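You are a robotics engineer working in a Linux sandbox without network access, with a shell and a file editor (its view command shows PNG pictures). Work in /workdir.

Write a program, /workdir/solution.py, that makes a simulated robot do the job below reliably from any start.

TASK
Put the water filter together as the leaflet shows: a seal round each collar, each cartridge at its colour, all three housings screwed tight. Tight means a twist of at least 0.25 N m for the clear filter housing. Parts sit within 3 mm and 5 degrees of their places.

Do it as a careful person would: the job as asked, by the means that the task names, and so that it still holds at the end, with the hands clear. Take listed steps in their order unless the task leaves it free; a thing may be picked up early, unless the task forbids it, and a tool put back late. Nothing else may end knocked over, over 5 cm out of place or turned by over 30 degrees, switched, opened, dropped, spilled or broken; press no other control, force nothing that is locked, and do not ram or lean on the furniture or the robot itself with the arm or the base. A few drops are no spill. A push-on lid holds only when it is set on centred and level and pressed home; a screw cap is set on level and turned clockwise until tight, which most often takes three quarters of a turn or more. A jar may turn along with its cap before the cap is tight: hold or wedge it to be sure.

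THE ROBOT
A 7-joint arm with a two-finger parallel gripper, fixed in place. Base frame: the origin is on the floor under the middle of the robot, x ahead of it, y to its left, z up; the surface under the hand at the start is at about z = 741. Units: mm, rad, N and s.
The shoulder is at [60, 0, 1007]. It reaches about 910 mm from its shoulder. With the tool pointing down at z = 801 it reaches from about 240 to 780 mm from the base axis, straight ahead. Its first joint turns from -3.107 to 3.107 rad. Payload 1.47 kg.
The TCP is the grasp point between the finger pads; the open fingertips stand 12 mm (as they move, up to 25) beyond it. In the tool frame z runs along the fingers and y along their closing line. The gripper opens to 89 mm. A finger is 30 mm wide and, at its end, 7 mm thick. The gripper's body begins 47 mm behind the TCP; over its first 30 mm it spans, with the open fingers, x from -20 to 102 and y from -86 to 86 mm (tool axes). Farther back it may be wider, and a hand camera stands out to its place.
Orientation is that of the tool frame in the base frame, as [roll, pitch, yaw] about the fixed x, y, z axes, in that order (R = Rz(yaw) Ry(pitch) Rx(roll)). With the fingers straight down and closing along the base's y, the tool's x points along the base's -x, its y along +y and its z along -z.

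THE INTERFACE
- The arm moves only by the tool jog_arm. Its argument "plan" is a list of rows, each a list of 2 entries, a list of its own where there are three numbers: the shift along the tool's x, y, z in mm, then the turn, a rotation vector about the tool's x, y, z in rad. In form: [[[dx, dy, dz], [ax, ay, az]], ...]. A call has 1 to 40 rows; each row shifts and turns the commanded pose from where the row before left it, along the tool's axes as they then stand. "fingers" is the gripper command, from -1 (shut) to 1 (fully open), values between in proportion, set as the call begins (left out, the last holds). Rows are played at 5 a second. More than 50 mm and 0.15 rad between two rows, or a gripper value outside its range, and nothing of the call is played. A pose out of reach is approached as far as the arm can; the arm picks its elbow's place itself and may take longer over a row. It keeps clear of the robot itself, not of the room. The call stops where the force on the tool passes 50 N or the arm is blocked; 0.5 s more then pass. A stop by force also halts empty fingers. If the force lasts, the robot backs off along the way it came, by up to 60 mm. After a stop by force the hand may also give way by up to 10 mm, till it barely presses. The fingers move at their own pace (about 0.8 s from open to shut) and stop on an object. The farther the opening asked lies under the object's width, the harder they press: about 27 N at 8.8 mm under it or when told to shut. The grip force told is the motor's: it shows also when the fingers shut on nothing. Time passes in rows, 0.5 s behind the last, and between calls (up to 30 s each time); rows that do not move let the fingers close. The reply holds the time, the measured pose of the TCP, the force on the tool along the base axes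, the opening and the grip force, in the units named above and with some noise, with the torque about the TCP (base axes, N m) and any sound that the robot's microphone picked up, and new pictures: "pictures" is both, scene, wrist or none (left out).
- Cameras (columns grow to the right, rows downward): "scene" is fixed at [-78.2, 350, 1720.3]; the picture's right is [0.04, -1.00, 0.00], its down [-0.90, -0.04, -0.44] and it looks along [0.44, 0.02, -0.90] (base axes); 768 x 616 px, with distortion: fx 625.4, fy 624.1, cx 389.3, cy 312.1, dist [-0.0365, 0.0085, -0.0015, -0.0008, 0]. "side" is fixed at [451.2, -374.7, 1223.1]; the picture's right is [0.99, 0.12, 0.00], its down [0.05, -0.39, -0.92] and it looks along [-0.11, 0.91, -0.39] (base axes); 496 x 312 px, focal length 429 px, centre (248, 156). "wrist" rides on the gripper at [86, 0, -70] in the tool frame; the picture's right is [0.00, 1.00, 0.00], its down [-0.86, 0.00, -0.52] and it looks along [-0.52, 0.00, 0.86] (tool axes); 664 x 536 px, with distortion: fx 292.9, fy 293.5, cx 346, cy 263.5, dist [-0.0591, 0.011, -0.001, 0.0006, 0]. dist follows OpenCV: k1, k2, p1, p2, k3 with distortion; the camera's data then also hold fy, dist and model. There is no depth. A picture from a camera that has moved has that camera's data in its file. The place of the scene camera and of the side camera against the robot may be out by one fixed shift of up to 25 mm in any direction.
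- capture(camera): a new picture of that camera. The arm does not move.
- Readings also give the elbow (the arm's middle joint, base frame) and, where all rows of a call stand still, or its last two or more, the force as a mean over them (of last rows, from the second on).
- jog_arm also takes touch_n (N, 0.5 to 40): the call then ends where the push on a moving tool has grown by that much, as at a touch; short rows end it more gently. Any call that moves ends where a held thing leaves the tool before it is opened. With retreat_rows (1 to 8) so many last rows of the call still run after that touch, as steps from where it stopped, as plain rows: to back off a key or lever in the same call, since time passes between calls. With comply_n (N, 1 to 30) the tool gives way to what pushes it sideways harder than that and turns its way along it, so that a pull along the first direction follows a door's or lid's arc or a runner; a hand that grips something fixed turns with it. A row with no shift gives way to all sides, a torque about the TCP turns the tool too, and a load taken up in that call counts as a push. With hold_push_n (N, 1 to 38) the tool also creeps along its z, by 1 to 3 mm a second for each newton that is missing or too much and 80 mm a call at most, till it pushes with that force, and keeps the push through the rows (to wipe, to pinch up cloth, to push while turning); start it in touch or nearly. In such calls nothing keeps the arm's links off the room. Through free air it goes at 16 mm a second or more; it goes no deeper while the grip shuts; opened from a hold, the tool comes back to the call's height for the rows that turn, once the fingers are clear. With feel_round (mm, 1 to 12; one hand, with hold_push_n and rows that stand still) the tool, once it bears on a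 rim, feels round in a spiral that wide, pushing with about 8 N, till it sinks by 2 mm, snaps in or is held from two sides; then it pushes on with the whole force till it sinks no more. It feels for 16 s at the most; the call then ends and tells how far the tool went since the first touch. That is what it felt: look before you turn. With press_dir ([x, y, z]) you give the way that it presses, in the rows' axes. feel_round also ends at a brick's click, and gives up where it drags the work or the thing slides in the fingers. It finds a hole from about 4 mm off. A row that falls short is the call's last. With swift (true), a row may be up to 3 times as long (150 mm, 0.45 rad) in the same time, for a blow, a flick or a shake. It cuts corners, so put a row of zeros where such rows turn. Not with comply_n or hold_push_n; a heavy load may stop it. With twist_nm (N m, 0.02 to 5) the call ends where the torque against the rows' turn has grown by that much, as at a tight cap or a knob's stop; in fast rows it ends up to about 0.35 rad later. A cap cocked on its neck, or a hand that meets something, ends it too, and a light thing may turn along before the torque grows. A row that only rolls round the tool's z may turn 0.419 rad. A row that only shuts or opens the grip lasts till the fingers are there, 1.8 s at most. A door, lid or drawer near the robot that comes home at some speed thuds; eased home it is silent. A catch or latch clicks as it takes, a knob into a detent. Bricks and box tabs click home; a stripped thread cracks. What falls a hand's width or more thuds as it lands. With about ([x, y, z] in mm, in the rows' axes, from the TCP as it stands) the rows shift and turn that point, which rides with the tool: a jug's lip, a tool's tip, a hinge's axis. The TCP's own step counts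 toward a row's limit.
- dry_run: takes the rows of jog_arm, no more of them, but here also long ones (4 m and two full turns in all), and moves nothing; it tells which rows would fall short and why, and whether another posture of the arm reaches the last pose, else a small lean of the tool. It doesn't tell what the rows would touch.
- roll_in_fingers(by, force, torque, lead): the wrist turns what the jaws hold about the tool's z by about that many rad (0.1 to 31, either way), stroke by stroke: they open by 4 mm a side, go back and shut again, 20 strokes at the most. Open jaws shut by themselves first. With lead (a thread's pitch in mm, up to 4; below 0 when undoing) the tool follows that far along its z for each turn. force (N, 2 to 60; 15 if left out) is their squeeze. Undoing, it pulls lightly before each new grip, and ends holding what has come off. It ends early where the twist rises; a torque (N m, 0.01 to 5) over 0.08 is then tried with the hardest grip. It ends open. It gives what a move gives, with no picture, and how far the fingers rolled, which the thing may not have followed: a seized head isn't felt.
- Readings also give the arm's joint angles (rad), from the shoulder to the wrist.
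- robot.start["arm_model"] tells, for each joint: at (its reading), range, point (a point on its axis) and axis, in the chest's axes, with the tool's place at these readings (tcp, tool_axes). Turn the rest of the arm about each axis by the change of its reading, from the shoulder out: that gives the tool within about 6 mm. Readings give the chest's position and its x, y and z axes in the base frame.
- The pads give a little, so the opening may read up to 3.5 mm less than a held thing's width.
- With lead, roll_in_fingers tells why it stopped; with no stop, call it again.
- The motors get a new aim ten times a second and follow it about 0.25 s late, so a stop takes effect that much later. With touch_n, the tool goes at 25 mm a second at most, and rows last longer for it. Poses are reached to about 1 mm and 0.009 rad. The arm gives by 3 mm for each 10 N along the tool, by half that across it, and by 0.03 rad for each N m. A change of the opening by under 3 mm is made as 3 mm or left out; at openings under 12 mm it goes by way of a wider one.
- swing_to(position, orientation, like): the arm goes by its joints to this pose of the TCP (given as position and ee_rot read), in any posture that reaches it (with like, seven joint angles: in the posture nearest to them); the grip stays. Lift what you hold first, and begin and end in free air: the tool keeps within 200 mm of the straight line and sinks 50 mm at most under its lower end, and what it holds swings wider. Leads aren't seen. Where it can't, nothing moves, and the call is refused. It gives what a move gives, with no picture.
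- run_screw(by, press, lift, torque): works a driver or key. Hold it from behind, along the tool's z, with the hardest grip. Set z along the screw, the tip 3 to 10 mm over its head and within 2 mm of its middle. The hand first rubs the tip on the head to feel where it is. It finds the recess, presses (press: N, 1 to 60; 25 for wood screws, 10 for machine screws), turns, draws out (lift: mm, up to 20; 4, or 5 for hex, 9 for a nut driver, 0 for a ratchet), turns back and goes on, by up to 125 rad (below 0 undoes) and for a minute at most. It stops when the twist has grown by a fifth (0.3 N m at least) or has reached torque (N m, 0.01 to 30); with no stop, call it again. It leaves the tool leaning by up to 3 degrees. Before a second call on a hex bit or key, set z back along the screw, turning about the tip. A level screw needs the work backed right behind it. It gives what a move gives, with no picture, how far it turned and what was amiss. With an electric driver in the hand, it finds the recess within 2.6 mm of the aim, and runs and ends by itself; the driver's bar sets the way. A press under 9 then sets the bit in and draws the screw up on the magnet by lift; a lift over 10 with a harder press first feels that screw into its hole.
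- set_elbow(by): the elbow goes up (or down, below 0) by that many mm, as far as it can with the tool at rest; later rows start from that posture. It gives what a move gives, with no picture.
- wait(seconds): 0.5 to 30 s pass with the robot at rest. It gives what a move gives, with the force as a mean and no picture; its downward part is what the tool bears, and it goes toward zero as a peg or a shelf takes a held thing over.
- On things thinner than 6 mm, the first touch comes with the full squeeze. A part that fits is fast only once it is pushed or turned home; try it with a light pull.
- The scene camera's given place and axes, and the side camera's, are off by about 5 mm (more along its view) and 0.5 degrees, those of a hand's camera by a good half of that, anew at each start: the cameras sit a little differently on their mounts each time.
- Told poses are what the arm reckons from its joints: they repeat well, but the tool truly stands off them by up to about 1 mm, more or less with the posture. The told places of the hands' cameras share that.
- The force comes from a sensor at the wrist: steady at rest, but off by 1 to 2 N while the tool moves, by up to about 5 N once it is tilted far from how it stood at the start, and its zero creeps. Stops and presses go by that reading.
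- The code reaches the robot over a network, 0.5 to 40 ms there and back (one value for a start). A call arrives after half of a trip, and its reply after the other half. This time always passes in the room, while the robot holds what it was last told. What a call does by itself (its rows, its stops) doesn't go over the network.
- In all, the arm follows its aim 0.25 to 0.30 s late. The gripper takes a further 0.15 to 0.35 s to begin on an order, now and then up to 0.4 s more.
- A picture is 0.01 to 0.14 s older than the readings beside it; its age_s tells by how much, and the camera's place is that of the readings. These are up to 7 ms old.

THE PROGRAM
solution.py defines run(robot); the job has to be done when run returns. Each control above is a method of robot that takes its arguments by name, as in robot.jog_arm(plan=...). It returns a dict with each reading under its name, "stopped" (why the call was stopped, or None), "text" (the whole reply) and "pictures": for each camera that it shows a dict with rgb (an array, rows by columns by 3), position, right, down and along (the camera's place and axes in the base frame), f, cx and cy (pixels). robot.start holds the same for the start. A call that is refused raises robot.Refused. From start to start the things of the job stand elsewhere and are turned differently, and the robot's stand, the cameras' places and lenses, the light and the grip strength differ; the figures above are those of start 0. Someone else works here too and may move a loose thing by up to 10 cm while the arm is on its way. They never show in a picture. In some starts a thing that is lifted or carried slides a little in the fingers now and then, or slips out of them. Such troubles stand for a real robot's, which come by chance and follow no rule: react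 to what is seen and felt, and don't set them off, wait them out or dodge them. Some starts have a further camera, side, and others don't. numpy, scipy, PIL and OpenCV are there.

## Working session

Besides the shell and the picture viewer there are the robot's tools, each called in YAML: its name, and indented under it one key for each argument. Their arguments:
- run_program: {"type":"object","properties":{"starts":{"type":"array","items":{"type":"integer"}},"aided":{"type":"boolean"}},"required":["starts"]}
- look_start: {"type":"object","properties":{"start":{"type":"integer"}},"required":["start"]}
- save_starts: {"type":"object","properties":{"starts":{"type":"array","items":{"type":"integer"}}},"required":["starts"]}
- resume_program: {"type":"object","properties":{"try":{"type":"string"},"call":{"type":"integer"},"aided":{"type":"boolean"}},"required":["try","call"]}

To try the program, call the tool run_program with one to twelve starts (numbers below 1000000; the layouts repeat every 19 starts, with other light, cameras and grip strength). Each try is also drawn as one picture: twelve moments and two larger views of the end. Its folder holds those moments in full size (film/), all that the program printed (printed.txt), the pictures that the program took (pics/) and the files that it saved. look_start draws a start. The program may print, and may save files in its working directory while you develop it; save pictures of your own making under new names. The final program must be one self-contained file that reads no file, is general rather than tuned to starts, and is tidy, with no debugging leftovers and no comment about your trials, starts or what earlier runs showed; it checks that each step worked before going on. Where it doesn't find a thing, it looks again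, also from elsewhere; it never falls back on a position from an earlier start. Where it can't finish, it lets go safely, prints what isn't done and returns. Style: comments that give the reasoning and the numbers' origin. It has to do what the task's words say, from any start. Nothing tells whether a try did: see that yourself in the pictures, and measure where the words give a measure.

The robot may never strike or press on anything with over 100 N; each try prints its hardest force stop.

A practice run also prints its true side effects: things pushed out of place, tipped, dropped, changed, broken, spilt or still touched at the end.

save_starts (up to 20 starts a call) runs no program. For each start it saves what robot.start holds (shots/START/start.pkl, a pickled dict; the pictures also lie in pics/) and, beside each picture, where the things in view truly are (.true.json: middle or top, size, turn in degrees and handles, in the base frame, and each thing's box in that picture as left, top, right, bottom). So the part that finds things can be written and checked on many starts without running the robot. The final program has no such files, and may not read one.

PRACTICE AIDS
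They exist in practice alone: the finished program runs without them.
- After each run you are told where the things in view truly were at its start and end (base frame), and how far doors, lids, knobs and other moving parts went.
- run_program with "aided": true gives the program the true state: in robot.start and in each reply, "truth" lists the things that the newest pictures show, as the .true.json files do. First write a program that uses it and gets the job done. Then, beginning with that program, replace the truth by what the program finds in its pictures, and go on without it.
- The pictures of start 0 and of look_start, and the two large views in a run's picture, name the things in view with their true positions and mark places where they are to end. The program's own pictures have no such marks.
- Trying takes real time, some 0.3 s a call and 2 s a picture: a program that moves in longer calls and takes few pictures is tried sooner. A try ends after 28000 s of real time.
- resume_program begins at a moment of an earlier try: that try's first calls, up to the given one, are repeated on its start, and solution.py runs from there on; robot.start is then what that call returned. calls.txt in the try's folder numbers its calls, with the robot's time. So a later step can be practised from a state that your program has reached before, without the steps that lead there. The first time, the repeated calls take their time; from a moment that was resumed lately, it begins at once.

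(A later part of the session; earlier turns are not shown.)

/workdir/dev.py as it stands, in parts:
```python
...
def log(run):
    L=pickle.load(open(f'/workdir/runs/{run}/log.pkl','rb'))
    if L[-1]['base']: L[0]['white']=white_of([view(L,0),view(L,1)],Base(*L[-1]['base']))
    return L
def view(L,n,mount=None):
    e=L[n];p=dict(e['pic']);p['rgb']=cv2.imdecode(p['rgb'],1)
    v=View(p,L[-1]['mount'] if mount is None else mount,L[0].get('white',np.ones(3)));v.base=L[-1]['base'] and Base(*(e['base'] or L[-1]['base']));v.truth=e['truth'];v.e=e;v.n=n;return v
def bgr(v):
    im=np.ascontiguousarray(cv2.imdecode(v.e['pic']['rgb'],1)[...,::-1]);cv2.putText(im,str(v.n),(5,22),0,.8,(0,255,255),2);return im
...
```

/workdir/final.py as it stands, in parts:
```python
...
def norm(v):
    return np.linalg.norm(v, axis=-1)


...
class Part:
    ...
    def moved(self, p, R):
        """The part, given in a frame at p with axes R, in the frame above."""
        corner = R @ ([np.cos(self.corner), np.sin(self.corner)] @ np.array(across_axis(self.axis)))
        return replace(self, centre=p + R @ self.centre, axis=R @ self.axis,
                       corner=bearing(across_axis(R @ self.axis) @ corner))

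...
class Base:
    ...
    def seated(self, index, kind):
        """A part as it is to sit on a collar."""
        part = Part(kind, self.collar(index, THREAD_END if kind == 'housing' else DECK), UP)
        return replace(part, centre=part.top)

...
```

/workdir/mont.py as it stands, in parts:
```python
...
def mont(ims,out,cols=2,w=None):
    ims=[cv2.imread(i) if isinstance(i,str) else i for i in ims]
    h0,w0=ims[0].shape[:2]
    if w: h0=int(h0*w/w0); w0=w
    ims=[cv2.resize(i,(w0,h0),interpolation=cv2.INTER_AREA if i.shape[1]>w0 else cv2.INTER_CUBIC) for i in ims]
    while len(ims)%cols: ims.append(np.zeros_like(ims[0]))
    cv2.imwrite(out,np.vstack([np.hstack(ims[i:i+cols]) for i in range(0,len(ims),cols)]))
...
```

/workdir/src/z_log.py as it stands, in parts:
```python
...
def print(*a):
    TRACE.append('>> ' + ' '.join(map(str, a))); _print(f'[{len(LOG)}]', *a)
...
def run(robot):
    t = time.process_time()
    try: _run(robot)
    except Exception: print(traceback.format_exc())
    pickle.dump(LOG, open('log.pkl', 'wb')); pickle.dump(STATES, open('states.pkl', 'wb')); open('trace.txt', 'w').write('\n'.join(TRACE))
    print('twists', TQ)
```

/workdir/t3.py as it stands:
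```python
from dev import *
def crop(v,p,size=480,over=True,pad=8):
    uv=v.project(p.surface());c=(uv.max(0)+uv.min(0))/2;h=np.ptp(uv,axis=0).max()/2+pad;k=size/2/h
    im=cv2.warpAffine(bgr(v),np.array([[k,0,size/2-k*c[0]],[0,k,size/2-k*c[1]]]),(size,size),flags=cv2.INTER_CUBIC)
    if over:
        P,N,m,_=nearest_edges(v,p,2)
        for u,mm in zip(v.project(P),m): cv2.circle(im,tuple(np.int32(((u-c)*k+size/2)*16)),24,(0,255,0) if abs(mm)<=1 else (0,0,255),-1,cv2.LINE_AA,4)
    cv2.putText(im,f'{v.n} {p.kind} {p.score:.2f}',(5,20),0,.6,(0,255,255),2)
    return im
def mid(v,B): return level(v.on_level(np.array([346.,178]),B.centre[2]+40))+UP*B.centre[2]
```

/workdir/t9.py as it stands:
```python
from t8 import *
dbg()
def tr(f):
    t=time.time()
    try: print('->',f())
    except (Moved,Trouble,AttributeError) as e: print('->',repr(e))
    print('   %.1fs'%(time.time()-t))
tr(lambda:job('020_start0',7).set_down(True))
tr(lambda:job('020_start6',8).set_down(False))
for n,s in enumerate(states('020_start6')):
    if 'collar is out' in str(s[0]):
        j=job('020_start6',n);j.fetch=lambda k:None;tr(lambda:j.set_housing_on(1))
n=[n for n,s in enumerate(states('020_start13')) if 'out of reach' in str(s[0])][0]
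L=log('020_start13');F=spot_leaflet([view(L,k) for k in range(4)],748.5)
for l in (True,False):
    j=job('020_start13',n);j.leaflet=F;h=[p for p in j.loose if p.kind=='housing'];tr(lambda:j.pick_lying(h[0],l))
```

run_program:
  starts: [3,13,2,8]
  aided: true

```text
start 3: the program ran to its end; ended at 1011 s after 590 calls; force stops 0; side effects: wf housing2 is still touched; picture: runs/022_start3/film.png
truly, at the start (base frame, mm): water filter base middle [582.0, 339.0, 802.0], turned -42.0 degrees; red seal ring middle [398.0, 312.0, 753.0], turned -41.0 degrees; white filter cartridge middle [728.0, 98.0, 794.0], turned -151.0 degrees; red seal ring middle [462.0, 256.0, 753.0], turned -41.0 degrees; black filter cartridge middle [647.0, 85.0, 794.0], turned -148.0 degrees; red seal ring middle [526.0, 200.0, 753.0], turned -41.0 degrees; orange filter cartridge middle [820.0, 161.0, 794.0], turned -93.0 degrees; clear filter housing middle [331.0, 431.0, 768.0], turned 42.0 degrees; clear filter housing middle [342.0, 564.0, 768.0], turned 150.0 degrees; clear filter housing middle [453.0, 663.0, 768.0], turned -18.0 degrees; seal rest middle [462.0, 256.0, 745.0], turned -41.0 degrees
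truly, at the end (base frame, mm): water filter base middle [581.0, 338.0, 802.0], turned -42.0 degrees; red seal ring middle [501.0, 410.0, 779.0], turned -82.0 degrees; white filter cartridge middle [501.0, 411.0, 832.0], turned 45.0 degrees; red seal ring middle [564.0, 354.0, 779.0], turned -94.0 degrees; black filter cartridge middle [565.0, 354.0, 832.0], turned -118.0 degrees; red seal ring middle [627.0, 297.0, 779.0], turned 34.0 degrees; orange filter cartridge middle [627.0, 297.0, 832.0], turned -43.0 degrees; clear filter housing middle [501.0, 410.0, 850.0], turned 98.0 degrees; clear filter housing middle [564.0, 353.0, 850.0], turned -37.0 degrees; clear filter housing middle [454.0, 664.0, 792.0], turned -99.0 degrees; clear sweets lid middle [228.0, 718.0, 780.0], turned -49.0 degrees; water filter leaflet middle [754.0, 522.0, 871.0], turned -51.0 degrees; seal rest middle [462.0, 256.0, 745.0], turned -41.0 degrees; sweets tray leaflet middle [281.0, 1073.0, 871.0], turned -49.0 degrees
[26] Collar 2, seal: the seal left the fingers.
[28] Collar 2: the seal does not sit right.
[31] Collar 2, seal: the fingers shut to 0.0 mm on the seal, not to 8.5 mm.
[33] inspect: none 1 seal
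[39] Collar 2: the seal does not sit right.
[43] Collar 2: the seal does not sit right.
[47] hand seal seen [-12.2  -3.1   5.4] tilt 20 true (array([-7.1, -3.7, 10.1]), 14)
[49] Collar 2: the seal does not sit right.
[53] Collar 2: the seal does not sit right.
[61] hand seal seen [0. 0. 0.] tilt 23 true (array([ 6.1, -4.7,  9.6]), 14)
[63] Collar 3: the seal does not sit right.
[67] Collar 3: the seal does not sit right.
[69] Collar 3, seal: the arm was stopped: stopped in row 3: the held thing left the tool; the commanded pose is now the measured one.
[71] Collar 3: the seal does not sit right.
[75] Collar 3: the seal does not sit right.
[83] hand white seen [0. 0. 0.] tilt 0 true (array([ -0.4,  -0.9, -21.4]), 1)
[83] Collar 1, white cartridge: the arm fell short of its aim.
[85] inspect: none 0 white
[128] Traceback (most recent call last):
  File "solution.py", line 1835, in run
    try: _run(robot)
         ~~~~^^^^^^^
  File "solution.py", line 1745, in run
    Job(robot).run()
    ~~~~~~~~~~~~~~^^
  File "solution.py", line 1732, in run
    if not self.complete(*step):
           ~~~~~~~~~~~~~^^^^^^^
  File "solution.py", line 1830, in _complete
    def _complete(self, *a): snap(a[:2]); return _cp(self, *a)
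                                                 ~~~^^^^^^^^^^
  File "solution.py", line 1706, in complete
    fit_part(collar)
    ~~~~~~~~^^^^^^^^
  File "solution.py", line 1585, in fit_housing
    self.set_housing_on(collar)
    ~~~~~~~~~~~~~~~~~~~^^^^^^^^
  File "solution.py", line 1590, in set_housing_on
    self.fetch('housing')
    ~~~~~~~~~~^^^^^^^^^^^
  File "solution.py", line 1487, in fetch
    if not (self.set_down(upright) or part.lying and upright and self.set_down(False)):
            ~~~~~~~~~~~~~^^^^^^^^^
  File "solution.py", line 1449, in set_down
    cost += self.spot_cost(spots + end * held.length * R @ held.axis, held.radius) / 2
            ^^^^^^^^^^^^^^
AttributeError: 'Job' object has no attribute 'spot_cost'

[128] twists [0.59, 0.62]

start 13: the program ran to its end; ended at 644 s after 338 calls; force stops 0; side effects: wf housing2 is still touched; picture: runs/022_start13/film.png
truly, at the start (base frame, mm): water filter base middle [575.0, 322.0, 812.0], turned -44.0 degrees; red seal ring middle [378.0, 334.0, 763.0], turned -51.0 degrees; white filter cartridge middle [583.0, 107.0, 804.0], turned 119.0 degrees; red seal ring middle [431.0, 268.0, 763.0], turned -51.0 degrees; black filter cartridge middle [684.0, 91.0, 804.0], turned 151.0 degrees; red seal ring middle [484.0, 201.0, 763.0], turned -51.0 degrees; orange filter cartridge middle [681.0, 355.0, 804.0], turned -140.0 degrees; clear filter housing middle [228.0, 395.0, 778.0], turned 167.0 degrees; clear filter housing middle [323.0, 500.0, 778.0], turned -37.0 degrees; clear filter housing middle [512.0, 690.0, 778.0], turned 19.0 degrees; seal rest middle [431.0, 268.0, 755.0], turned -51.0 degrees
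truly, at the end (base frame, mm): water filter base middle [575.0, 323.0, 812.0], turned -44.0 degrees; red seal ring middle [559.0, 339.0, 789.0], turned -52.0 degrees; white filter cartridge middle [499.0, 398.0, 842.0], turned 139.0 degrees; red seal ring middle [499.0, 399.0, 789.0], turned -25.0 degrees; black filter cartridge middle [560.0, 338.0, 842.0], turned 141.0 degrees; red seal ring middle [621.0, 279.0, 789.0], turned 123.0 degrees; orange filter cartridge middle [620.0, 280.0, 842.0], turned 130.0 degrees; clear filter housing middle [499.0, 398.0, 861.0], turned 159.0 degrees; clear filter housing middle [559.0, 338.0, 861.0], turned 9.0 degrees; clear filter housing middle [511.0, 690.0, 802.0], turned -41.0 degrees; clear sweets lid middle [194.0, 637.0, 790.0], turned -44.0 degrees; water filter leaflet middle [731.0, 493.0, 882.0], turned -44.0 degrees; sweets tray leaflet middle [215.0, 995.0, 882.0], turned -44.0 degrees; seal rest middle [431.0, 268.0, 755.0], turned -51.0 degrees; lantern leaflet middle [430.0, 1087.0, 882.0], turned 136.0 degrees
[72] Traceback (most recent call last):
  File "solution.py", line 1835, in run
    try: _run(robot)
         ~~~~^^^^^^^
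  File "solution.py", line 1745, in run
    Job(robot).run()
    ~~~~~~~~~~~~~~^^
  File "solution.py", line 1732, in run
    if not self.complete(*step):
           ~~~~~~~~~~~~~^^^^^^^
  File "solution.py", line 1830, in _complete
    def _complete(self, *a): snap(a[:2]); return _cp(self, *a)
                                                 ~~~^^^^^^^^^^
  File "solution.py", line 1706, in complete
    fit_part(collar)
    ~~~~~~~~^^^^^^^^
  File "solution.py", line 1585, in fit_housing
    self.set_housing_on(collar)
    ~~~~~~~~~~~~~~~~~~~^^^^^^^^
  File "solution.py", line 1590, in set_housing_on
    self.fetch('housing')
    ~~~~~~~~~~^^^^^^^^^^^
  File "solution.py", line 1487, in fetch
    if not (self.set_down(upright) or part.lying and upright and self.set_down(False)):
            ~~~~~~~~~~~~~^^^^^^^^^
  File "solution.py", line 1449, in set_down
    cost += self.spot_cost(spots + end * held.length * R @ held.axis, held.radius) / 2
            ^^^^^^^^^^^^^^
AttributeError: 'Job' object has no attribute 'spot_cost'

[72] twists [0.43, 0.46]

start 2: the program ran to its end; ended at 505 s after 284 calls; force stops 0; side effects: wf housing2 is still touched; picture: runs/022_start2/film.png
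truly, at the start (base frame, mm): water filter base middle [442.0, 482.0, 809.0], turned -40.0 degrees; red seal ring middle [234.0, 420.0, 760.0], turned -27.0 degrees; white filter cartridge middle [589.0, 307.0, 801.0], turned 50.0 degrees; red seal ring middle [309.0, 381.0, 760.0], turned -27.0 degrees; black filter cartridge middle [474.0, 294.0, 801.0], turned 34.0 degrees; red seal ring middle [385.0, 342.0, 760.0], turned -27.0 degrees; orange filter cartridge middle [739.0, 463.0, 801.0], turned 119.0 degrees; clear filter housing middle [85.0, 588.0, 775.0], turned 150.0 degrees; clear filter housing middle [193.0, 603.0, 775.0], turned -88.0 degrees; clear filter housing middle [218.0, 786.0, 775.0], turned 28.0 degrees
truly, at the end (base frame, mm): water filter base middle [442.0, 482.0, 809.0], turned -40.0 degrees; red seal ring middle [359.0, 552.0, 786.0], turned 55.0 degrees; white filter cartridge middle [360.0, 552.0, 839.0], turned 80.0 degrees; red seal ring middle [425.0, 497.0, 786.0], turned -93.0 degrees; black filter cartridge middle [424.0, 497.0, 839.0], turned -116.0 degrees; red seal ring middle [489.0, 442.0, 786.0], turned 57.0 degrees; orange filter cartridge middle [490.0, 442.0, 839.0], turned -161.0 degrees; clear filter housing middle [359.0, 552.0, 857.0], turned -5.0 degrees; clear filter housing middle [193.0, 603.0, 775.0], turned -88.0 degrees; clear filter housing middle [217.0, 786.0, 800.0], turned 23.0 degrees; clear sweets lid middle [-3.0, 776.0, 787.0], turned -36.0 degrees; water filter leaflet middle [545.0, 708.0, 878.0], turned -40.0 degrees; seal rest middle [309.0, 381.0, 752.0], turned -27.0 degrees; sweets tray leaflet middle [-36.0, 1133.0, 878.0], turned -36.0 degrees; lacquer sweets tray middle [-194.0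, 913.0, 758.0], turned -36.0 degrees
[39] hand white seen [ 0.   0.  -0.7] tilt 0 true (array([ 0.2, -1.2,  2.5]), 0)
[45] hand black seen [0.  0.  0.5] tilt 0 true (array([-1. , -0.4,  2.9]), 0)
[51] hand orange seen [0.  0.  0.9] tilt 0 true (array([ 0.6, -0.2,  2.5]), 0)
[56] Collar 1, housing: the arm was stopped: stopped in row 7: the arm was blocked (arm near the robot's body); the commanded pose is now the measured one.
[58] inspect: none 0 housing
[62] hand housing seen [0.  0.  0.2] tilt 0 true (array([-0.2, -0.3,  3.1]), 0)
[67] Traceback (most recent call last):
  File "solution.py", line 1835, in run
    try: _run(robot)
         ~~~~^^^^^^^
  File "solution.py", line 1745, in run
    Job(robot).run()
    ~~~~~~~~~~~~~~^^
  File "solution.py", line 1732, in run
    if not self.complete(*step):
           ~~~~~~~~~~~~~^^^^^^^
  File "solution.py", line 1830, in _complete
    def _complete(self, *a): snap(a[:2]); return _cp(self, *a)
                                                 ~~~^^^^^^^^^^
  File "solution.py", line 1706, in complete
    fit_part(collar)
    ~~~~~~~~^^^^^^^^
  File "solution.py", line 1585, in fit_housing
    self.set_housing_on(collar)
    ~~~~~~~~~~~~~~~~~~~^^^^^^^^
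  File "solution.py", line 1590, in set_housing_on
    self.fetch('housing')
    ~~~~~~~~~~^^^^^^^^^^^
  File "solution.py", line 1487, in fetch
    if not (self.set_down(upright) or part.lying and upright and self.set_down(False)):
            ~~~~~~~~~~~~~^^^^^^^^^
  File "solution.py", line 1449, in set_down
    cost += self.spot_cost(spots + end * held.length * R @ held.axis, held.radius) / 2
            ^^^^^^^^^^^^^^
AttributeError: 'Job' object has no attribute 'spot_cost'

[67] twists [0.44]

start 8: the program ran to its end; ended at 846 s after 426 calls; force stops 0; side effects: none; picture: runs/022_start8/film.png
truly, at the start (base frame, mm): water filter base middle [563.0, 420.0, 794.0], turned -48.0 degrees; red seal ring middle [412.0, 373.0, 745.0], turned -69.0 degrees; white filter cartridge middle [705.0, 162.0, 786.0], turned 147.0 degrees; red seal ring middle [443.0, 294.0, 745.0], turned -69.0 degrees; black filter cartridge middle [697.0, 44.0, 786.0], turned 75.0 degrees; red seal ring middle [474.0, 214.0, 745.0], turned -69.0 degrees; orange filter cartridge middle [651.0, 112.0, 786.0], turned 135.0 degrees; clear filter housing middle [265.0, 397.0, 760.0], turned 22.0 degrees; clear filter housing middle [320.0, 569.0, 760.0], turned 145.0 degrees; clear filter housing middle [550.0, 666.0, 760.0], turned -163.0 degrees; seal rest middle [443.0, 294.0, 737.0], turned -69.0 degrees
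truly, at the end (base frame, mm): water filter base middle [563.0, 420.0, 794.0], turned -48.0 degrees; red seal ring middle [604.0, 374.0, 771.0], turned 156.0 degrees; white filter cartridge middle [491.0, 501.0, 824.0], turned 57.0 degrees; red seal ring middle [548.0, 437.0, 771.0], turned -160.0 degrees; black filter cartridge middle [548.0, 438.0, 824.0], turned 86.0 degrees; red seal ring middle [491.0, 499.0, 771.0], turned 161.0 degrees; orange filter cartridge middle [605.0, 373.0, 824.0], turned -174.0 degrees; clear filter housing middle [491.0, 500.0, 843.0], turned 111.0 degrees; clear filter housing middle [548.0, 437.0, 843.0], turned -27.0 degrees; clear filter housing middle [605.0, 374.0, 843.0], turned 81.0 degrees; seal rest middle [443.0, 294.0, 737.0], turned -69.0 degrees
[67] hand housing seen [ 0.   0.  -0.6] tilt 3 true (array([-1.5,  0.6,  2. ]), 3)
[72] Collar 3, housing: the hand met something on its way to the housing.
[74] inspect: none 2 housing
[83] The filter is put together and tight.
[83] twists [0.43, 0.48, 0.7]
```

```bash
cd /workdir && sed -i 's/self.spot_cost(/self.crowding(/' src/e_job.py && sed -i 's/print(traceback.format_exc())/print(traceback.format_exc()[-400:])/' src/z_log.py && python3 t9.py | sed -n 5,8p; cat > tr.sh <<'EOF'
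# tr.sh RUN FROM_PIC TO_PIC
sed -n "/^PIC $2 /,/^PIC $3 /p" /workdir/runs/$1/trace.txt | grep -v -E "view_of|^STATE" | sed -E 's/play<//; s/<(_?complete|run)//g; s/stopped in row//; s/: the force on the tool changed.*/ touch/; s/np.float64//; s/array//g; s/([0-9]\.[0-9][0-9])[0-9]+/\1/; s/  +/ /g; s/\[ /[/g' | cut -c1-${4:-170}
EOF
bash tr.sh 022_start3 25 85 | sed -E 's/ q\[[^]]*\]?//; s/ T[-0-9.]+//; s/ e\[[^]]*\]//' | grep -v -E "trim|approach"
```

```text
   rank 900 ik [794, 795, 775] all 775 left 28 {'Base': 184, 'Leaflet': 94, 'housing': 179, 'white': 165, 'orange': 46} [ 0.13  0.54  0.    1.8  -0.01  0.8  -2.26]
   ok after 0 [ 0.49  0.58 -0.41  1.79  0.29  0.82 -2.46]
-> Trouble('the housing did not come to rest on the table')
   0.9s
103.7 feel<pick_seal<fit_seal n11 {'touch_n': 4.0} p[454.8 280.1 784.7] F[-0.5, -0.4, -0.1] w23.4 
106.4 feel<pick_seal<fit_seal n14 {'touch_n': 2} p[454.9 280.3 775.8] F[-0.3, -0.7, 0.3] w23.4 11 touch
107.2 move<pick_seal<fit_seal n1 {} p[454.9 280.2 776.7] F[-0.3, -0.6, 0.0] w23.4 
108.5 set_opening<take<lift<pick_seal<fit_seal n2 {'fingers': -1.0} p[454.8 280.2 776.7] F[-0.1, -0.8, 0.1] w7.7 
109.9 move<lift<pick_seal<fit_seal n4 {} p[454.7 280.1 801.4] F[-0.5, -0.4, -0.1] w7.7 
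114.0 travel<go_best<carry_to_collar<fit_seal n17 {} p[585.8 366. 885.4] F[-0.7, -0.9, -0.3] w0.0 17: the held thi
!! ('the seal left the fingers',)
>> Collar 2, seal: the seal left the fingers.
115.5 set_opening<release<recover n2 {'fingers': -0.64} p[585.8 365.9 885.4] F[-0.5, -0.6, -0.1] w16.1 
118.7 feel<recover n13 {'touch_n': 10} p[585.4 366. 945.3] F[-1.0, -0.6, -0.1] w16.1 
inspect 1 seal (([-9. , -0.5, 9.7]), 5, (0.38))
>> Collar 2: the seal does not sit right.
138.5 feel<pick_seal<fit_seal n11 {'touch_n': 4.0} p[572.5 354. 829.4] F[-0.5, -0.6, 0.4] w23.4 
143.4 feel<pick_seal<fit_seal n14 {'touch_n': 2} p[572.5 354.7 822.6] F[-1.0, -0.6, 0.9] w23.4 10 touch
144.1 move<pick_seal<fit_seal n1 {} p[572.3 354.6 823.5] F[-0.7, -0.7, 0.3] w23.4 
145.7 set_opening<take<lift<pick_seal<fit_seal n2 {'fingers': -1.0} p[572.3 354.7 823.5] F[-0.7, -0.5, 0.4] w0.0 
!! ('the fingers shut to 0.0 mm on the seal, not to 8.5 mm',)
>> Collar 2, seal: the fingers shut to 0.0 mm on the seal, not to 8.5 mm.
147.0 set_opening<release<recover n2 {'fingers': -0.64} p[572.3 354.7 823.5] F[-0.8, -0.5, 0.4] w16.1 
150.0 feel<recover n12 {'touch_n': 10} p[572.1 354.4 883.5] F[-0.5, -0.7, 0.0] w16.1 
inspect 1 seal None
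>> inspect: none 1 seal
171.1 feel<pick_seal<fit_seal n11 {'touch_n': 4.0} p[518.9 224.5 786.7] F[-0.2, -0.9, 0.2] w24.1 
174.1 feel<pick_seal<fit_seal n14 {'touch_n': 2} p[519.3 225.2 775.7] F[-1.1, -0.9, 0.1] w24.5 12 touch
174.8 move<pick_seal<fit_seal n1 {} p[519.2 225.3 777.1] F[-0.5, -0.7, 0.3] w24.1 
176.4 set_opening<take<lift<pick_seal<fit_seal n2 {'fingers': -1.0} p[519.3 225.3 777.1] F[-0.4, -0.8, 0.4] w7.7 
177.7 move<lift<pick_seal<fit_seal n4 {} p[518.9 224.3 801.4] F[-0.3, -0.9, 0.3] w7.7 
181.2 travel<go_best<carry_to_collar<fit_seal n14 {} p[538.3 354.2 886.1] F[-0.6, -0.9, 0.2] w7.7 
PIC 36 ['carry_to_collar', 'fit_seal', 'complete', '_complete']
hand seal seen [0. 0. 0.5] tilt 1 true (([-0.7, -0.1, 1.3]), 0)
185.5 feel<fit_seal n13 {'touch_n': 2} p[539.4 354.6 821.9] F[-0.8, -1.2, 1.1] w7.7 9 touch
186.9 set_opening<release<fit_seal n2 {'fingers': -0.66} p[539.4 354.6 821.9] F[-0.8, -0.9, 0.5] w14.7 
188.4 move<fit_seal n5 {} p[538.7 354.1 871.7] F[-0.8, -0.9, -0.1] w14.7 
inspect 1 seal (([-0.3, 0.2, 19. ]), 10, (0.9))
>> Collar 2: the seal does not sit right.
201.9 travel<go_best<settle_seal<fit_seal n10 {} p[565. 355. 842.2] F[-0.4, -1.0, 0.2] w88.9 
204.9 set_opening<settle_seal<fit_seal n2 {'fingers': 0.14} p[564.8 354.3 822.5] F[-0.4, -1.1, 0.6] w50.8 
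209.1 feel<settle_seal<fit_seal n18 {'touch_n': 6} p[565.3 354.3 803.9] F[-0.6, -0.9, 2.8] w50.8 18 touch
210.7 move<settle_seal<fit_seal n5 {} p[563.9 354.8 846.9] F[-0.7, -1.1, 0.6] w50.8 
inspect 1 seal (([4.5, 1.6, 16.4]), 31, (0.98))
>> Collar 2: the seal does not sit right.
231.9 feel<pick_seal<fit_seal n11 {'touch_n': 4.0} p[569.6 355.4 829.8] F[-0.8, -0.5, 0.3] w24.5 
235.5 feel<pick_seal<fit_seal n14 {'touch_n': 2} p[569.5 355.4 817.7] F[-0.6, -1.1, 0.6] w24.5 14 touch
236.2 move<pick_seal<fit_seal n1 {} p[569.5 355.6 818.7] F[-0.6, -1.1, 0.3] w24.5 
238.2 set_opening<take<lift<pick_seal<fit_seal n2 {'fingers': -1.0} p[571.4 357.6 825.8] F[-0.4, -0.4, 8.7] w4.5 
239.5 move<lift<pick_seal<fit_seal n4 {} p[569.6 355.1 843.6] F[-1.1, -0.9, 0.0] w4.5 
242.6 travel<go_best<carry_to_collar<fit_seal n11 {} p[583.1 337.4 897.9] F[-0.8, -1.0, 0.2] w4.5 
PIC 46 ['carry_to_collar', 'fit_seal', 'complete', '_complete']
>> hand seal seen [-12.2 -3.1 5.4] tilt 20 true (([-7.1, -3.7, 10.1]), 14)
244.6 move<fit_seal n3 {} p[582.2 337.7 898.5] F[-0.6, -0.8, -0.3] w4.5 
249.1 feel<fit_seal n13 {'touch_n': 2} p[591.5 330.7 817.2] F[-0.8, -1.2, 2.0] w4.5 
250.4 set_opening<release<fit_seal n2 {'fingers': -0.66} p[591.1 331.2 816.9] F[0.9, -2.3, 2.0] w15.0 
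252.0 move<fit_seal n5 {} p[590.8 331.2 866.2] F[-0.8, -0.9, -0.2] w14.7 
inspect 1 seal (([4.4, -2.6, 11.4]), 21, (1.0))
>> Collar 2: the seal does not sit right.
264.4 travel<go_best<settle_seal<fit_seal n6 {} p[565.2 354.3 843.2] F[-0.3, -1.1, 0.1] w88.9 
267.9 feel<settle_seal<fit_seal n15 {'touch_n': 4.0} p[565.4 353.8 799.6] F[-0.7, -1.1, 0.4] w88.9 
270.1 set_opening<settle_seal<fit_seal n2 {'fingers': 0.61} p[565.4 353.8 799.6] F[-0.6, -1.0, 0.3] w72.1 
271.6 set_opening<settle_seal<fit_seal n2 {'fingers': 0.28} p[566.2 354.3 801. ] F[0.5, -1.8, 2.8] w57.0 
273.0 set_opening<settle_seal<fit_seal n2 {'fingers': 0.48} p[565. 354.1 799.1] F[-0.6, -1.2, 0.2] w66.5 
275.3 set_opening<settle_seal<fit_seal n2 {'fingers': 0.14} p[564.3 354.6 823.1] F[-0.6, -1.1, 0.5] w51.1 
277.8 feel<settle_seal<fit_seal n18 {'touch_n': 6} p[563.7 355.3 815.8] F[-3.1, -0.7, 2.0] w50.4 10 touch
279.1 move<settle_seal<fit_seal n4 {} p[565.4 354.3 846. ] F[-0.5, -1.1, 0.1] w50.4 
inspect 1 seal (([0.3, -0.2, 8. ]), 9, (1.0))
>> Collar 2: the seal does not sit right.
291.0 travel<go_best<settle_seal<fit_seal n12 {} p[564.4 353.4 841.9] F[-0.2, -0.9, 0.3] w88.5 
294.8 set_opening<settle_seal<fit_seal n2 {'fingers': 0.14} p[564.3 354.8 823.1] F[-0.7, -0.8, 0.3] w50.4 
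298.9 feel<settle_seal<fit_seal n18 {'touch_n': 6} p[564.7 354.2 803.3] F[-0.8, -1.6, 1.2] w50.4 18 touch
300.4 move<settle_seal<fit_seal n5 {} p[564.2 354. 846.9] F[-0.7, -1.0, 0.0] w50.4 
inspect 1 seal (([0.3, 0.3, 4.6]), 5, (0.94))
318.7 feel<pick_seal<fit_seal n11 {'touch_n': 4.0} p[571.5 356.9 831.2] F[-0.5, -1.2, -0.1] w24.5 
324.3 feel<pick_seal<fit_seal n14 {'touch_n': 2} p[571.3 358.2 817.2] F[-0.7, -0.7, 0.2] w24.5 
326.1 set_opening<take<lift<pick_seal<fit_seal n2 {'fingers': -1.0} p[572.7 359.7 825.2] F[-1.9, 0.3, 9.5] w3.5 
327.4 move<lift<pick_seal<fit_seal n4 {} p[571. 357.6 842.3] F[-0.8, -1.1, 0.1] w3.5 
331.4 travel<go_best<carry_to_collar<fit_seal n16 {} p[606.2 288.7 895.9] F[-0.4, -1.1, 0.1] w3.5 
PIC 60 ['carry_to_collar', 'fit_seal', 'complete', '_complete']
>> hand seal seen [0. 0. 0.] tilt 23 true (([6.1, -4.7, 9.6]), 14)
333.5 move<fit_seal n4 {} p[606. 288.5 896.8] F[-1.2, -1.0, 0.1] w3.5 
338.2 feel<fit_seal n13 {'touch_n': 2} p[597.2 279.7 817.4] F[-0.8, -1.1, 0.2] w3.5 11 touch
339.6 set_opening<release<fit_seal n2 {'fingers': -0.66} p[598.1 280. 817.4] F[-0.6, -1.1, 0.0] w14.7 
341.1 move<fit_seal n5 {} p[597.6 279.4 867.7] F[-0.5, -0.6, -0.3] w14.7 
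inspect 2 seal (([3.4, -4.9, 10.7]), 21, (1.0))
>> Collar 3: the seal does not sit right.
355.2 travel<go_best<settle_seal<fit_seal n6 {} p[628.8 298.3 842. ] F[-0.9, -1.1, 0.2] w88.9 
358.7 feel<settle_seal<fit_seal n15 {'touch_n': 4.0} p[628.9 298. 798.5] F[-0.5, -0.9, 0.4] w88.9 
360.3 set_opening<settle_seal<fit_seal n2 {'fingers': 0.61} p[628.8 298. 798.5] F[-0.6, -0.8, 0.3] w71.8 
362.0 set_opening<settle_seal<fit_seal n2 {'fingers': 0.28} p[631.1 295.3 801.1] F[1.3, -3.8, 1.8] w57.7 
363.6 set_opening<settle_seal<fit_seal n2 {'fingers': 0.48} p[628.6 297.1 798.8] F[-0.6, -1.1, 0.1] w65.5 
367.6 set_opening<settle_seal<fit_seal n2 {'fingers': 0.14} p[627.2 297.9 823. ] F[-0.6, -1.1, 0.2] w50.4 
371.6 feel<settle_seal<fit_seal n18 {'touch_n': 6} p[628.3 297.8 805.1] F[-0.8, -1.3, 1.6] w50.4 18 touch
373.1 move<settle_seal<fit_seal n5 {} p[627.6 297.3 846.5] F[-0.9, -1.2, -0.2] w50.4 
inspect 2 seal (([3.2, -4.2, 11.8]), 22, (1.0))
>> Collar 3: the seal does not sit right.
386.3 travel<go_best<settle_seal<fit_seal n6 {} p[627.7 298.3 842.5] F[-0.6, -1.5, -0.2] w88.5 
389.9 feel<settle_seal<fit_seal n15 {'touch_n': 4.0} p[627.7 298.3 799.5] F[-0.4, -1.1, 0.3] w88.5 
392.0 set_opening<settle_seal<fit_seal n2 {'fingers': 0.61} p[628. 298.6 798.4] F[-0.6, -0.9, 0.4] w71.8 
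393.6 set_opening<settle_seal<fit_seal n2 {'fingers': 0.28} p[630.2 295.4 800.9] F[0.9, -4.0, 3.1] w57.0 
395.3 set_opening<settle_seal<fit_seal n2 {'fingers': 0.48} p[630.3 295.3 801.1] F[-0.5, -0.8, 0.3] w65.5 
399.1 set_opening<settle_seal<fit_seal n2 {'fingers': 0.14} p[628. 297.6 823. ] F[-0.6, -1.1, 0.3] w50.8 
403.1 feel<settle_seal<fit_seal n18 {'touch_n': 6} p[627.9 299. 804.8] F[-0.7, 0.1, 0.8] w52.1 17 touch
404.3 move<settle_seal<fit_seal n5 {} p[628.2 297.3 822.7] F[-0.8, -0.9, 0.1] w50.8 3: the held thing left the too
!! ('the arm was stopped: 3: the held thing left the tool; the commanded pose is now the measured one',)
>> Collar 3, seal: the arm was stopped: 3: the held thing left the tool; the commanded pose is now the measured one.
405.6 set_opening<release<recover n2 {'fingers': 0.50} p[628.2 297.3 822.7] F[-0.9, -0.9, 0.0] w66.8 
408.8 feel<recover n13 {'touch_n': 10} p[628.2 296.9 883. ] F[-0.8, -1.0, 0.1] w66.8 
inspect 2 seal (([0.2, -1.5, 9.3]), 11, (0.89))
>> Collar 3: the seal does not sit right.
421.4 travel<go_best<settle_seal<fit_seal n6 {} p[628.3 297.4 843.3] F[-0.4, -1.2, 0.2] w88.9 
426.2 set_opening<settle_seal<fit_seal n2 {'fingers': 0.14} p[627.4 298. 822.6] F[-0.7, -0.9, 0.2] w50.8 
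429.4 feel<settle_seal<fit_seal n18 {'touch_n': 6} p[628.2 299.2 810. ] F[0.1, 0.3, -0.5] w52.5 13 touch
430.7 move<settle_seal<fit_seal n4 {} p[627.6 296.6 848. ] F[-1.0, -1.0, 0.1] w50.8 
inspect 2 seal (([0.2, -1.4, 9.4]), 11, (1.0))
>> Collar 3: the seal does not sit right.
446.9 travel<go_best<settle_seal<fit_seal n23 {} p[627.9 298.1 842.5] F[-1.0, -1.3, 0.6] w88.9 
450.4 feel<settle_seal<fit_seal n15 {'touch_n': 4.0} p[628.4 297.4 798.5] F[-0.8, -1.0, 0.5] w88.9 
452.0 set_opening<settle_seal<fit_seal n2 {'fingers': 0.61} p[628.4 297.5 798.5] F[-0.7, -0.8, 0.3] w71.8 
453.4 set_opening<settle_seal<fit_seal n2 {'fingers': 0.28} p[628.7 296.4 799. ] F[-0.7, -3.5, 0.6] w57.0 
454.7 set_opening<settle_seal<fit_seal n2 {'fingers': 0.48} p[628. 297.9 798.5] F[-0.7, -1.0, 0.5] w66.1 
458.5 set_opening<settle_seal<fit_seal n2 {'fingers': 0.14} p[627.8 297.9 823.1] F[-1.0, -1.1, 0.1] w51.1 
462.8 feel<settle_seal<fit_seal n18 {'touch_n': 6} p[628.4 297.5 803.2] F[-1.4, -1.8, 1.9] w51.1 18 touch
464.3 move<settle_seal<fit_seal n5 {} p[627.6 298.1 847.1] F[-0.7, -0.8, 0.2] w51.1 
inspect 2 seal (([-0.7, -0.9, 2.4]), 3, (1.0))
490.2 feel<grasp<pick_standing<fetch n15 {'touch_n': 4.0} p[727.6 98.8 831.7] F[-0.2, -1.2, 0.5] w60.9 
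491.5 set_opening<take<lift<grasp<pick_standing n2 {'fingers': -1.0} p[727.6 98.8 831.9] F[-0.4, -1.0, 0.5] w38.5 
492.9 move<lift<grasp<pick_standing n4 {} p[727.7 98.6 857.4] F[-0.3, -1.1, 0.1] w38.5 
498.4 travel<go_best<carry_to_collar<fit_cartridge n22 {} p[500.5 410.7 965. ] F[-0.2, -1.0, -0.1] w38.5 
PIC 82 ['carry_to_collar', 'fit_cartridge', 'complete', '_complete']
>> hand white seen [0. 0. 0.] tilt 0 true (([-0.4, -0.9, -21.4]), 1)
499.4 move<fit_cartridge n1 {} p[500.7 410.7 965. ] F[-0.3, -1.0, 0.1] w38.5 
502.7 feel<lower_onto<fit_cartridge n21 {'touch_n': 3.5} p[501.1 410.8 893.3] F[-0.7, -0.9, 0.6] w38.1 7 touch
503.6 move<lower_onto<fit_cartridge n2 {} p[500.5 410.7 902.2] F[-0.3, -0.2, -0.3] w38.1 
506.2 feel<lower_onto<fit_cartridge n21 {'touch_n': 3.5} p[502.1 409.6 893.3] F[-0.2, -1.1, 0.7] w38.1 7 touch
507.2 move<lower_onto<fit_cartridge n2 {} p[502.3 409.6 902.4] F[-0.5, -1.3, 0.0] w38.1 
510.6 feel<lower_onto<fit_cartridge n21 {'touch_n': 3.5} p[498.9 413. 893.8] F[0.3, -1.7, 0.9] w38.1 7 touch
511.5 move<lower_onto<fit_cartridge n2 {} p[498.6 413.3 901.5] F[1.0, -2.0, -0.2] w38.1 
515.6 feel<lower_onto<fit_cartridge n21 {'touch_n': 3.5} p[499.6 407.5 893.7] F[1.2, 0.8, -0.2] w38.1 7 touch
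516.6 move<lower_onto<fit_cartridge n2 {} p[499.1 407.4 902.3] F[2.5, 2.2, -1.1] w38.1 
!! ('the arm fell short of its aim',)
>> Collar 1, white cartridge: the arm fell short of its aim.
519.8 move<recover n2 {} p[504.2 414.9 922.9] F[-0.3, -1.3, -0.2] w38.1 
525.1 travel<go_best<set_down<recover n21 {} p[608.6 134.9 866.4] F[-0.2, -1.5, 0.1] w38.1 
526.7 feel<set_down<recover n5 {'touch_n': 4} p[608.3 134.7 855.7] F[-0.7, -0.8, 1.2] w38.1 5 touch
!! ('the white cartridge did not come to rest on the table',)
527.7 feel<recover n40 {'touch_n': 4.0} p[608.4 134.6 855.7] F[-0.1, -0.8, 0.9] w38.1 2 touch
529.3 set_opening<release<recover n2 {'fingers': 0.21} p[608.4 134.6 855.7] F[-0.3, -0.8, 0.3] w53.9 
532.2 feel<recover n12 {'touch_n': 10} p[607.4 134. 915.7] F[-0.4, -1.2, 0.1] w53.9 
inspect 0 white None
>> inspect: none 0 white
```

```bash
cd /workdir && python3 - <<'EOF'
from t3 import *
L=log('022_start3');ims=[];B=Base(*L[12]['base'])
for n,c in [(27,1),(30,1),(36,1),(38,1),(42,1),(46,1),(48,1),(52,1),(60,2),(62,2),(66,2),(70,2),(74,2),(82,0)]:
    v=view(L,n);e=L[n]
    ref=Part(*e['held']).moved(*e['pose']) if e['held'] else B.seated(c,'seal')
    t=min([t for t in v.truth if 'base' not in t['name']],key=lambda t:norm(t['centre']-ref.centre));print(n,t['centre']-ref.centre,t['tilt'])
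    ims.append(crop(v,ref,300,False,40))
mont(ims,'v/a.png',5)
EOF
```

```text
27 [-14.56  -0.46  11.69] 22
30 [-14.56  -0.46  11.69] 22
36 [-0.73 -0.07  1.3 ] 0
38 [ 0.44 -0.46 19.69] 11
42 [ 4.44  1.54 16.69] 32
46 [-7.09 -3.65 10.05] 14
48 [ 4.44 -2.46 11.69] 21
52 [ 0.44 -0.46  6.69] 11
60 [ 6.14 -4.65  9.64] 14
62 [ 4.   -5.89 11.69] 21
66 [ 3.   -4.89 11.69] 21
70 [-0.   -1.89  7.69] 13
74 [-0.   -1.89  7.69] 12
82 [ -0.43  -0.94 -21.41] 1
```

View /workdir/v/a.png

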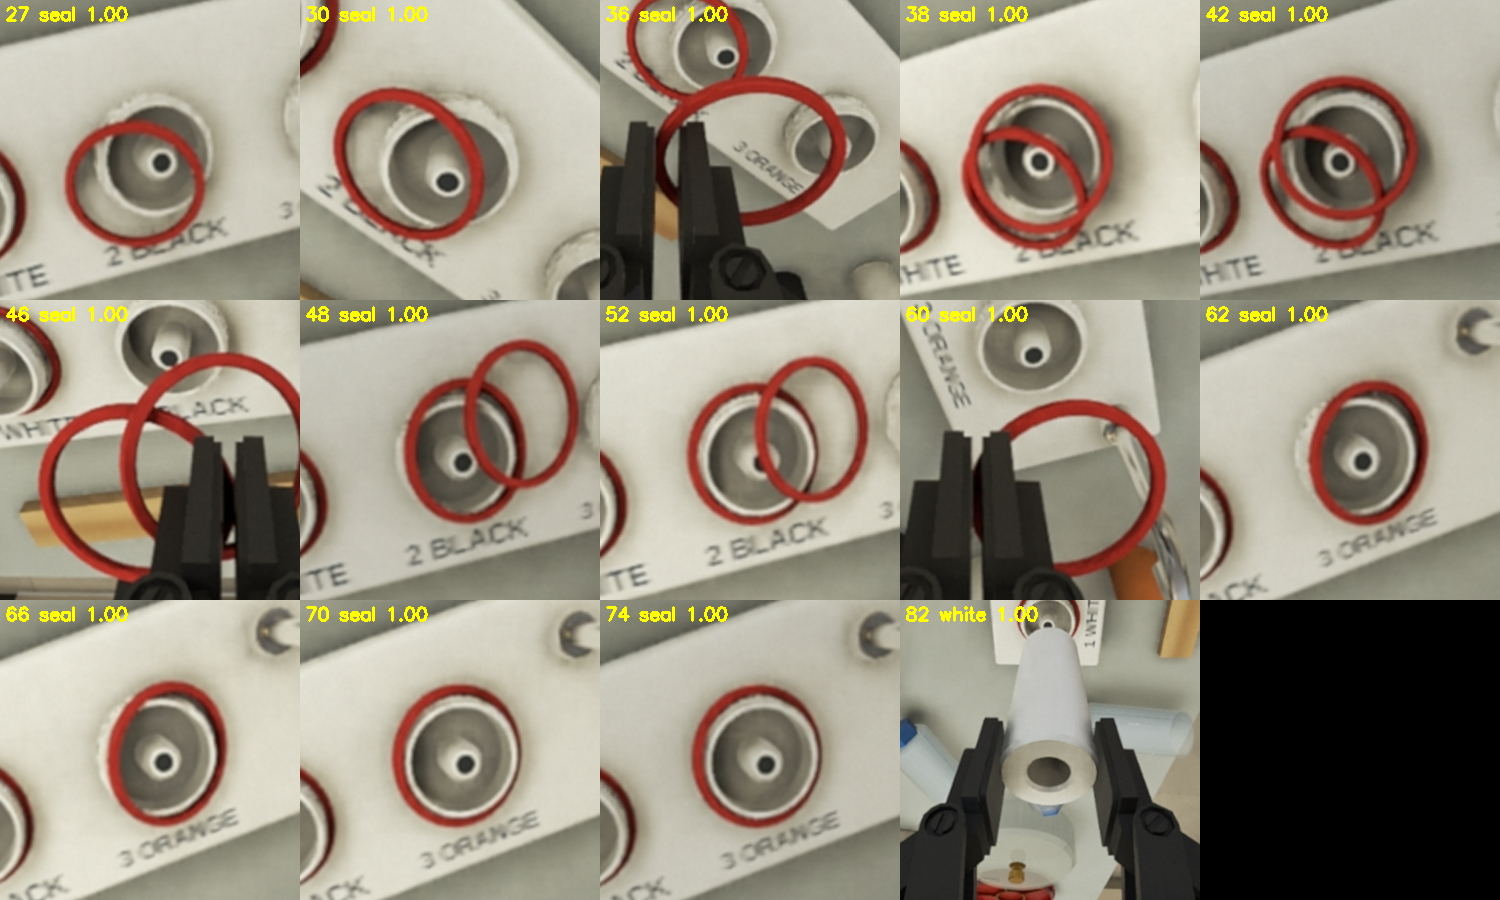

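```bash
cd /workdir && bash tr.sh 022_start2 55 56 200 | tail -12; echo; bash tr.sh 022_start8 71 72 200; grep -E "^inspect" runs/022_start2/trace.txt | cut -c1-70; python3 - <<'EOF'
from t3 import *
L=log('022_start8');print([t for t in L[71]['truth'] if 'housing' in t['name']][-1],L[71]['pose'],[p for p in L[71]['loose']]);print(L[71]['base'])
L2=log('022_start2');print(L2[20]['base'],L2[20]['mount']*[1,1,1,57,57,57],[t for t in L2[20]['truth'] if 'base' in t['name']])
mont([bgr(view(L,71)),bgr(view(L2,55))],'v/a.png',2,600)
EOF
```

```text
316.8 feel<grasp<pick_lying<fetch n15 {'touch_n': 4.0} p[65.6 600. 777.9] e[0.3 -0.1 -0.2] F[-0.3, -0.4, 0.4] T0.03 w74.0 q[1.3 0.9 0.5 1.4 -0.7 1.2 -0.6] 
318.8 set_opening<take<lift<grasp<pick_lying n2 {'fingers': -1.0} p[65.2 600.2 778. ] e[-0.1 0.1 -0.1] F[-0.6, -0.6, 0.8] T0.0 w57.6 q[1.3 0.9 0.5 1.4 -0.7 1.2 -0.6] 
320.2 move<lift<grasp<pick_lying n4 {} p[65.4 600.3 803.2] e[0.1 0.2 0.1] F[-0.4, -0.4, -0.7] T0.02 w57.6 q[1.3 0.8 0.5 1.4 -0.6 1.3 -0.6] 
326.8 travel<go_best<set_down<fetch n29 {} p[102. 589.1 872.4] e[0.5 0.7 0.6] F[-0.1, -0.4, 0.0] T0.06 w57.6 q[1.9 1. 0. 1.2 -1. 1.8 2.3] 
328.3 feel<set_down<fetch<set_housing_on n5 {'touch_n': 4} p[101.2 587.9 852.1] e[-0.3 -0.5 -0.7] F[0.2, -0.6, -0.1] T0.09 w57.6 q[1.9 1. 0. 1.2 -1. 1.7 2.3] 
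331.4 feel<set_down<fetch<set_housing_on n24 {'touch_n': 3} p[101.6 588.4 837.8] e[0.1 -0. 21. ] F[-0.3, -1.1, 1.2] T0.17 w57.6 q[1.9 1. 0. 1.2 -1. 1.7 2.3] 13 touch
332.9 set_opening<release<set_down<fetch<set_housing_on n2 {'fingers': 0.69} p[101.6 588.4 837.8] e[0. 0. 0.] F[-0.1, -1.1, 0.7] T0.16 w76.0 q[1.9 1. 0. 1.2 -1. 1.7 2.3] 
334.9 move<set_down<fetch<set_housing_on n7 {} p[52.4 597.3 872.6] e[6.5 -1.1 -4.3] F[-0.3, -1.1, 0.8] T0.16 w76.0 q[1.9 1.1 0.2 1. -1.1 1.9 2.3] 7: the arm was blocked (arm near the robot's body); th
!! ("the arm was stopped: 7: the arm was blocked (arm near the robot's body); the commanded pose is now the measured one",)
>> Collar 1, housing: the arm was stopped: 7: the arm was blocked (arm near the robot's body); the commanded pose is now the measured one.
336.2 set_opening<release<recover n2 {'fingers': 1.0} p[53.7 597.3 872.8] e[1.3 0. 0.2] F[0.0, -0.9, 0.4] T0.14 w88.8 q[1.9 1.1 0.2 1. -1.1 1.9 2.3] 
340.1 feel<recover n13 {'touch_n': 10} p[-1.8 607.2 892.4] e[1.5 0.1 -0.3] F[-0.3, -0.8, 0.7] T0.12 w88.8 q[1.9 1.4 0.6 0.4 -1.5 2.2 2.1] 

PIC 71 ['approach', 'grasp', 'pick_lying', 'fetch']
656.1 set_opening<approach<grasp<pick_lying<fetch n2 {'fingers': 0.66} p[506. 651.4 822.9] e[-0. 0.2 -0.8] F[-1.4, 0.9, 1.0] T-0.12 w74.0 q[1. 1. 0.2 1.1 -1. 0.7 -1.7] 
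657.0 move<approach<grasp<pick_lying n1 {} p[505. 651. 822.] e[-0.1 -0.4 0.2] F[-1.5, 1.1, 1.0] T-0.13 w74.0 q[1. 1. 0.2 1.1 -1. 0.7 -1.7] 
660.9 feel<grasp<pick_lying<fetch n16 {'touch_n': 4.0} p[547.4 664. 768.4] e[-4.4 -1.5 3.6] F[-1.4, 1.0, 1.3] T-0.12 w74.0 q[1. 1.4 0.2 0.7 -0.9 0.7 -1.9] 16 touch
!! ('the hand met something on its way to the housing',)
>> Collar 3, housing: the hand met something on its way to the housing.
662.2 set_opening<release<recover n2 {'fingers': 1.0} p[548.6 664.4 768.5] e[1.2 0.4 0.1] F[-1.5, 0.9, 1.3] T-0.11 w88.8 q[1. 1.4 0.2 0.6 -0.9 0.7 -1.9] 
665.5 feel<recover n13 {'touch_n': 10} p[511. 653. 814.5] e[1. 0.1 0.5] F[-1.3, 1.1, 1.1] T-0.13 w88.8 q[1. 1.1 0.2 1. -1. 0.7 -1.7] 
inspect 0 seal (array([-0.7,  0.7,  2.5]), 3, np.float64(1.0))
inspect 1 seal (array([0.2, 0.6, 3.4]), 1, np.float64(1.0))
inspect 2 seal (array([-1.2, -1.1,  0.7]), 5, np.float64(1.0))
inspect 0 white (array([ 0.7,  0.1, -0. ]), 1, np.float64(0.76))
inspect 1 black (array([-0.6,  0.3, -2. ]), 0, np.float64(0.89))
inspect 2 orange (array([ 0.8,  0.3, -0.1]), 0, np.float64(0.96))
inspect 0 housing None
inspect 0 housing (array([-0.2,  0.3, -2.1]), 0, np.float64(0.6))
{'name': 'clear filter housing', 'centre': [550.0, 666.0, 760.0], 'size': [58.0, 58.0, 139.0], 'yaw': -163.0, 'tilt': 90, 'foot_top_z': [731.0, 789.0]} (array([506.4, 651.2, 823.7]), array([[-0.73, -0.29,  0.62],
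       [-0.22,  0.96,  0.18],
       [-0.64, -0.  , -0.77]])) [{'kind': 'housing', 'centre': array([553.8 , 665.77, 761.4 ]), 'axis': array([-0.96, -0.29,  0.  ]), 'corner': np.float64(0.8732747092771231), 'score': np.float64(0.7037037037037037)}]
(array([549.19, 436.67, 729.69]), np.float64(-0.8430697016187341))
(array([425.23, 497.4 , 743.1 ]), np.float64(-0.6991812308836045)) [ 0.6  -0.22  1.96 -0.35  0.15  0.12] [{'name': 'water filter base', 'centre': [442.0, 482.0, 809.0], 'size': [347.0, 105.0, 126.0], 'yaw': -40.0, 'tilt': 0, 'foot_top_z': [746.0, 872.0]}]
```

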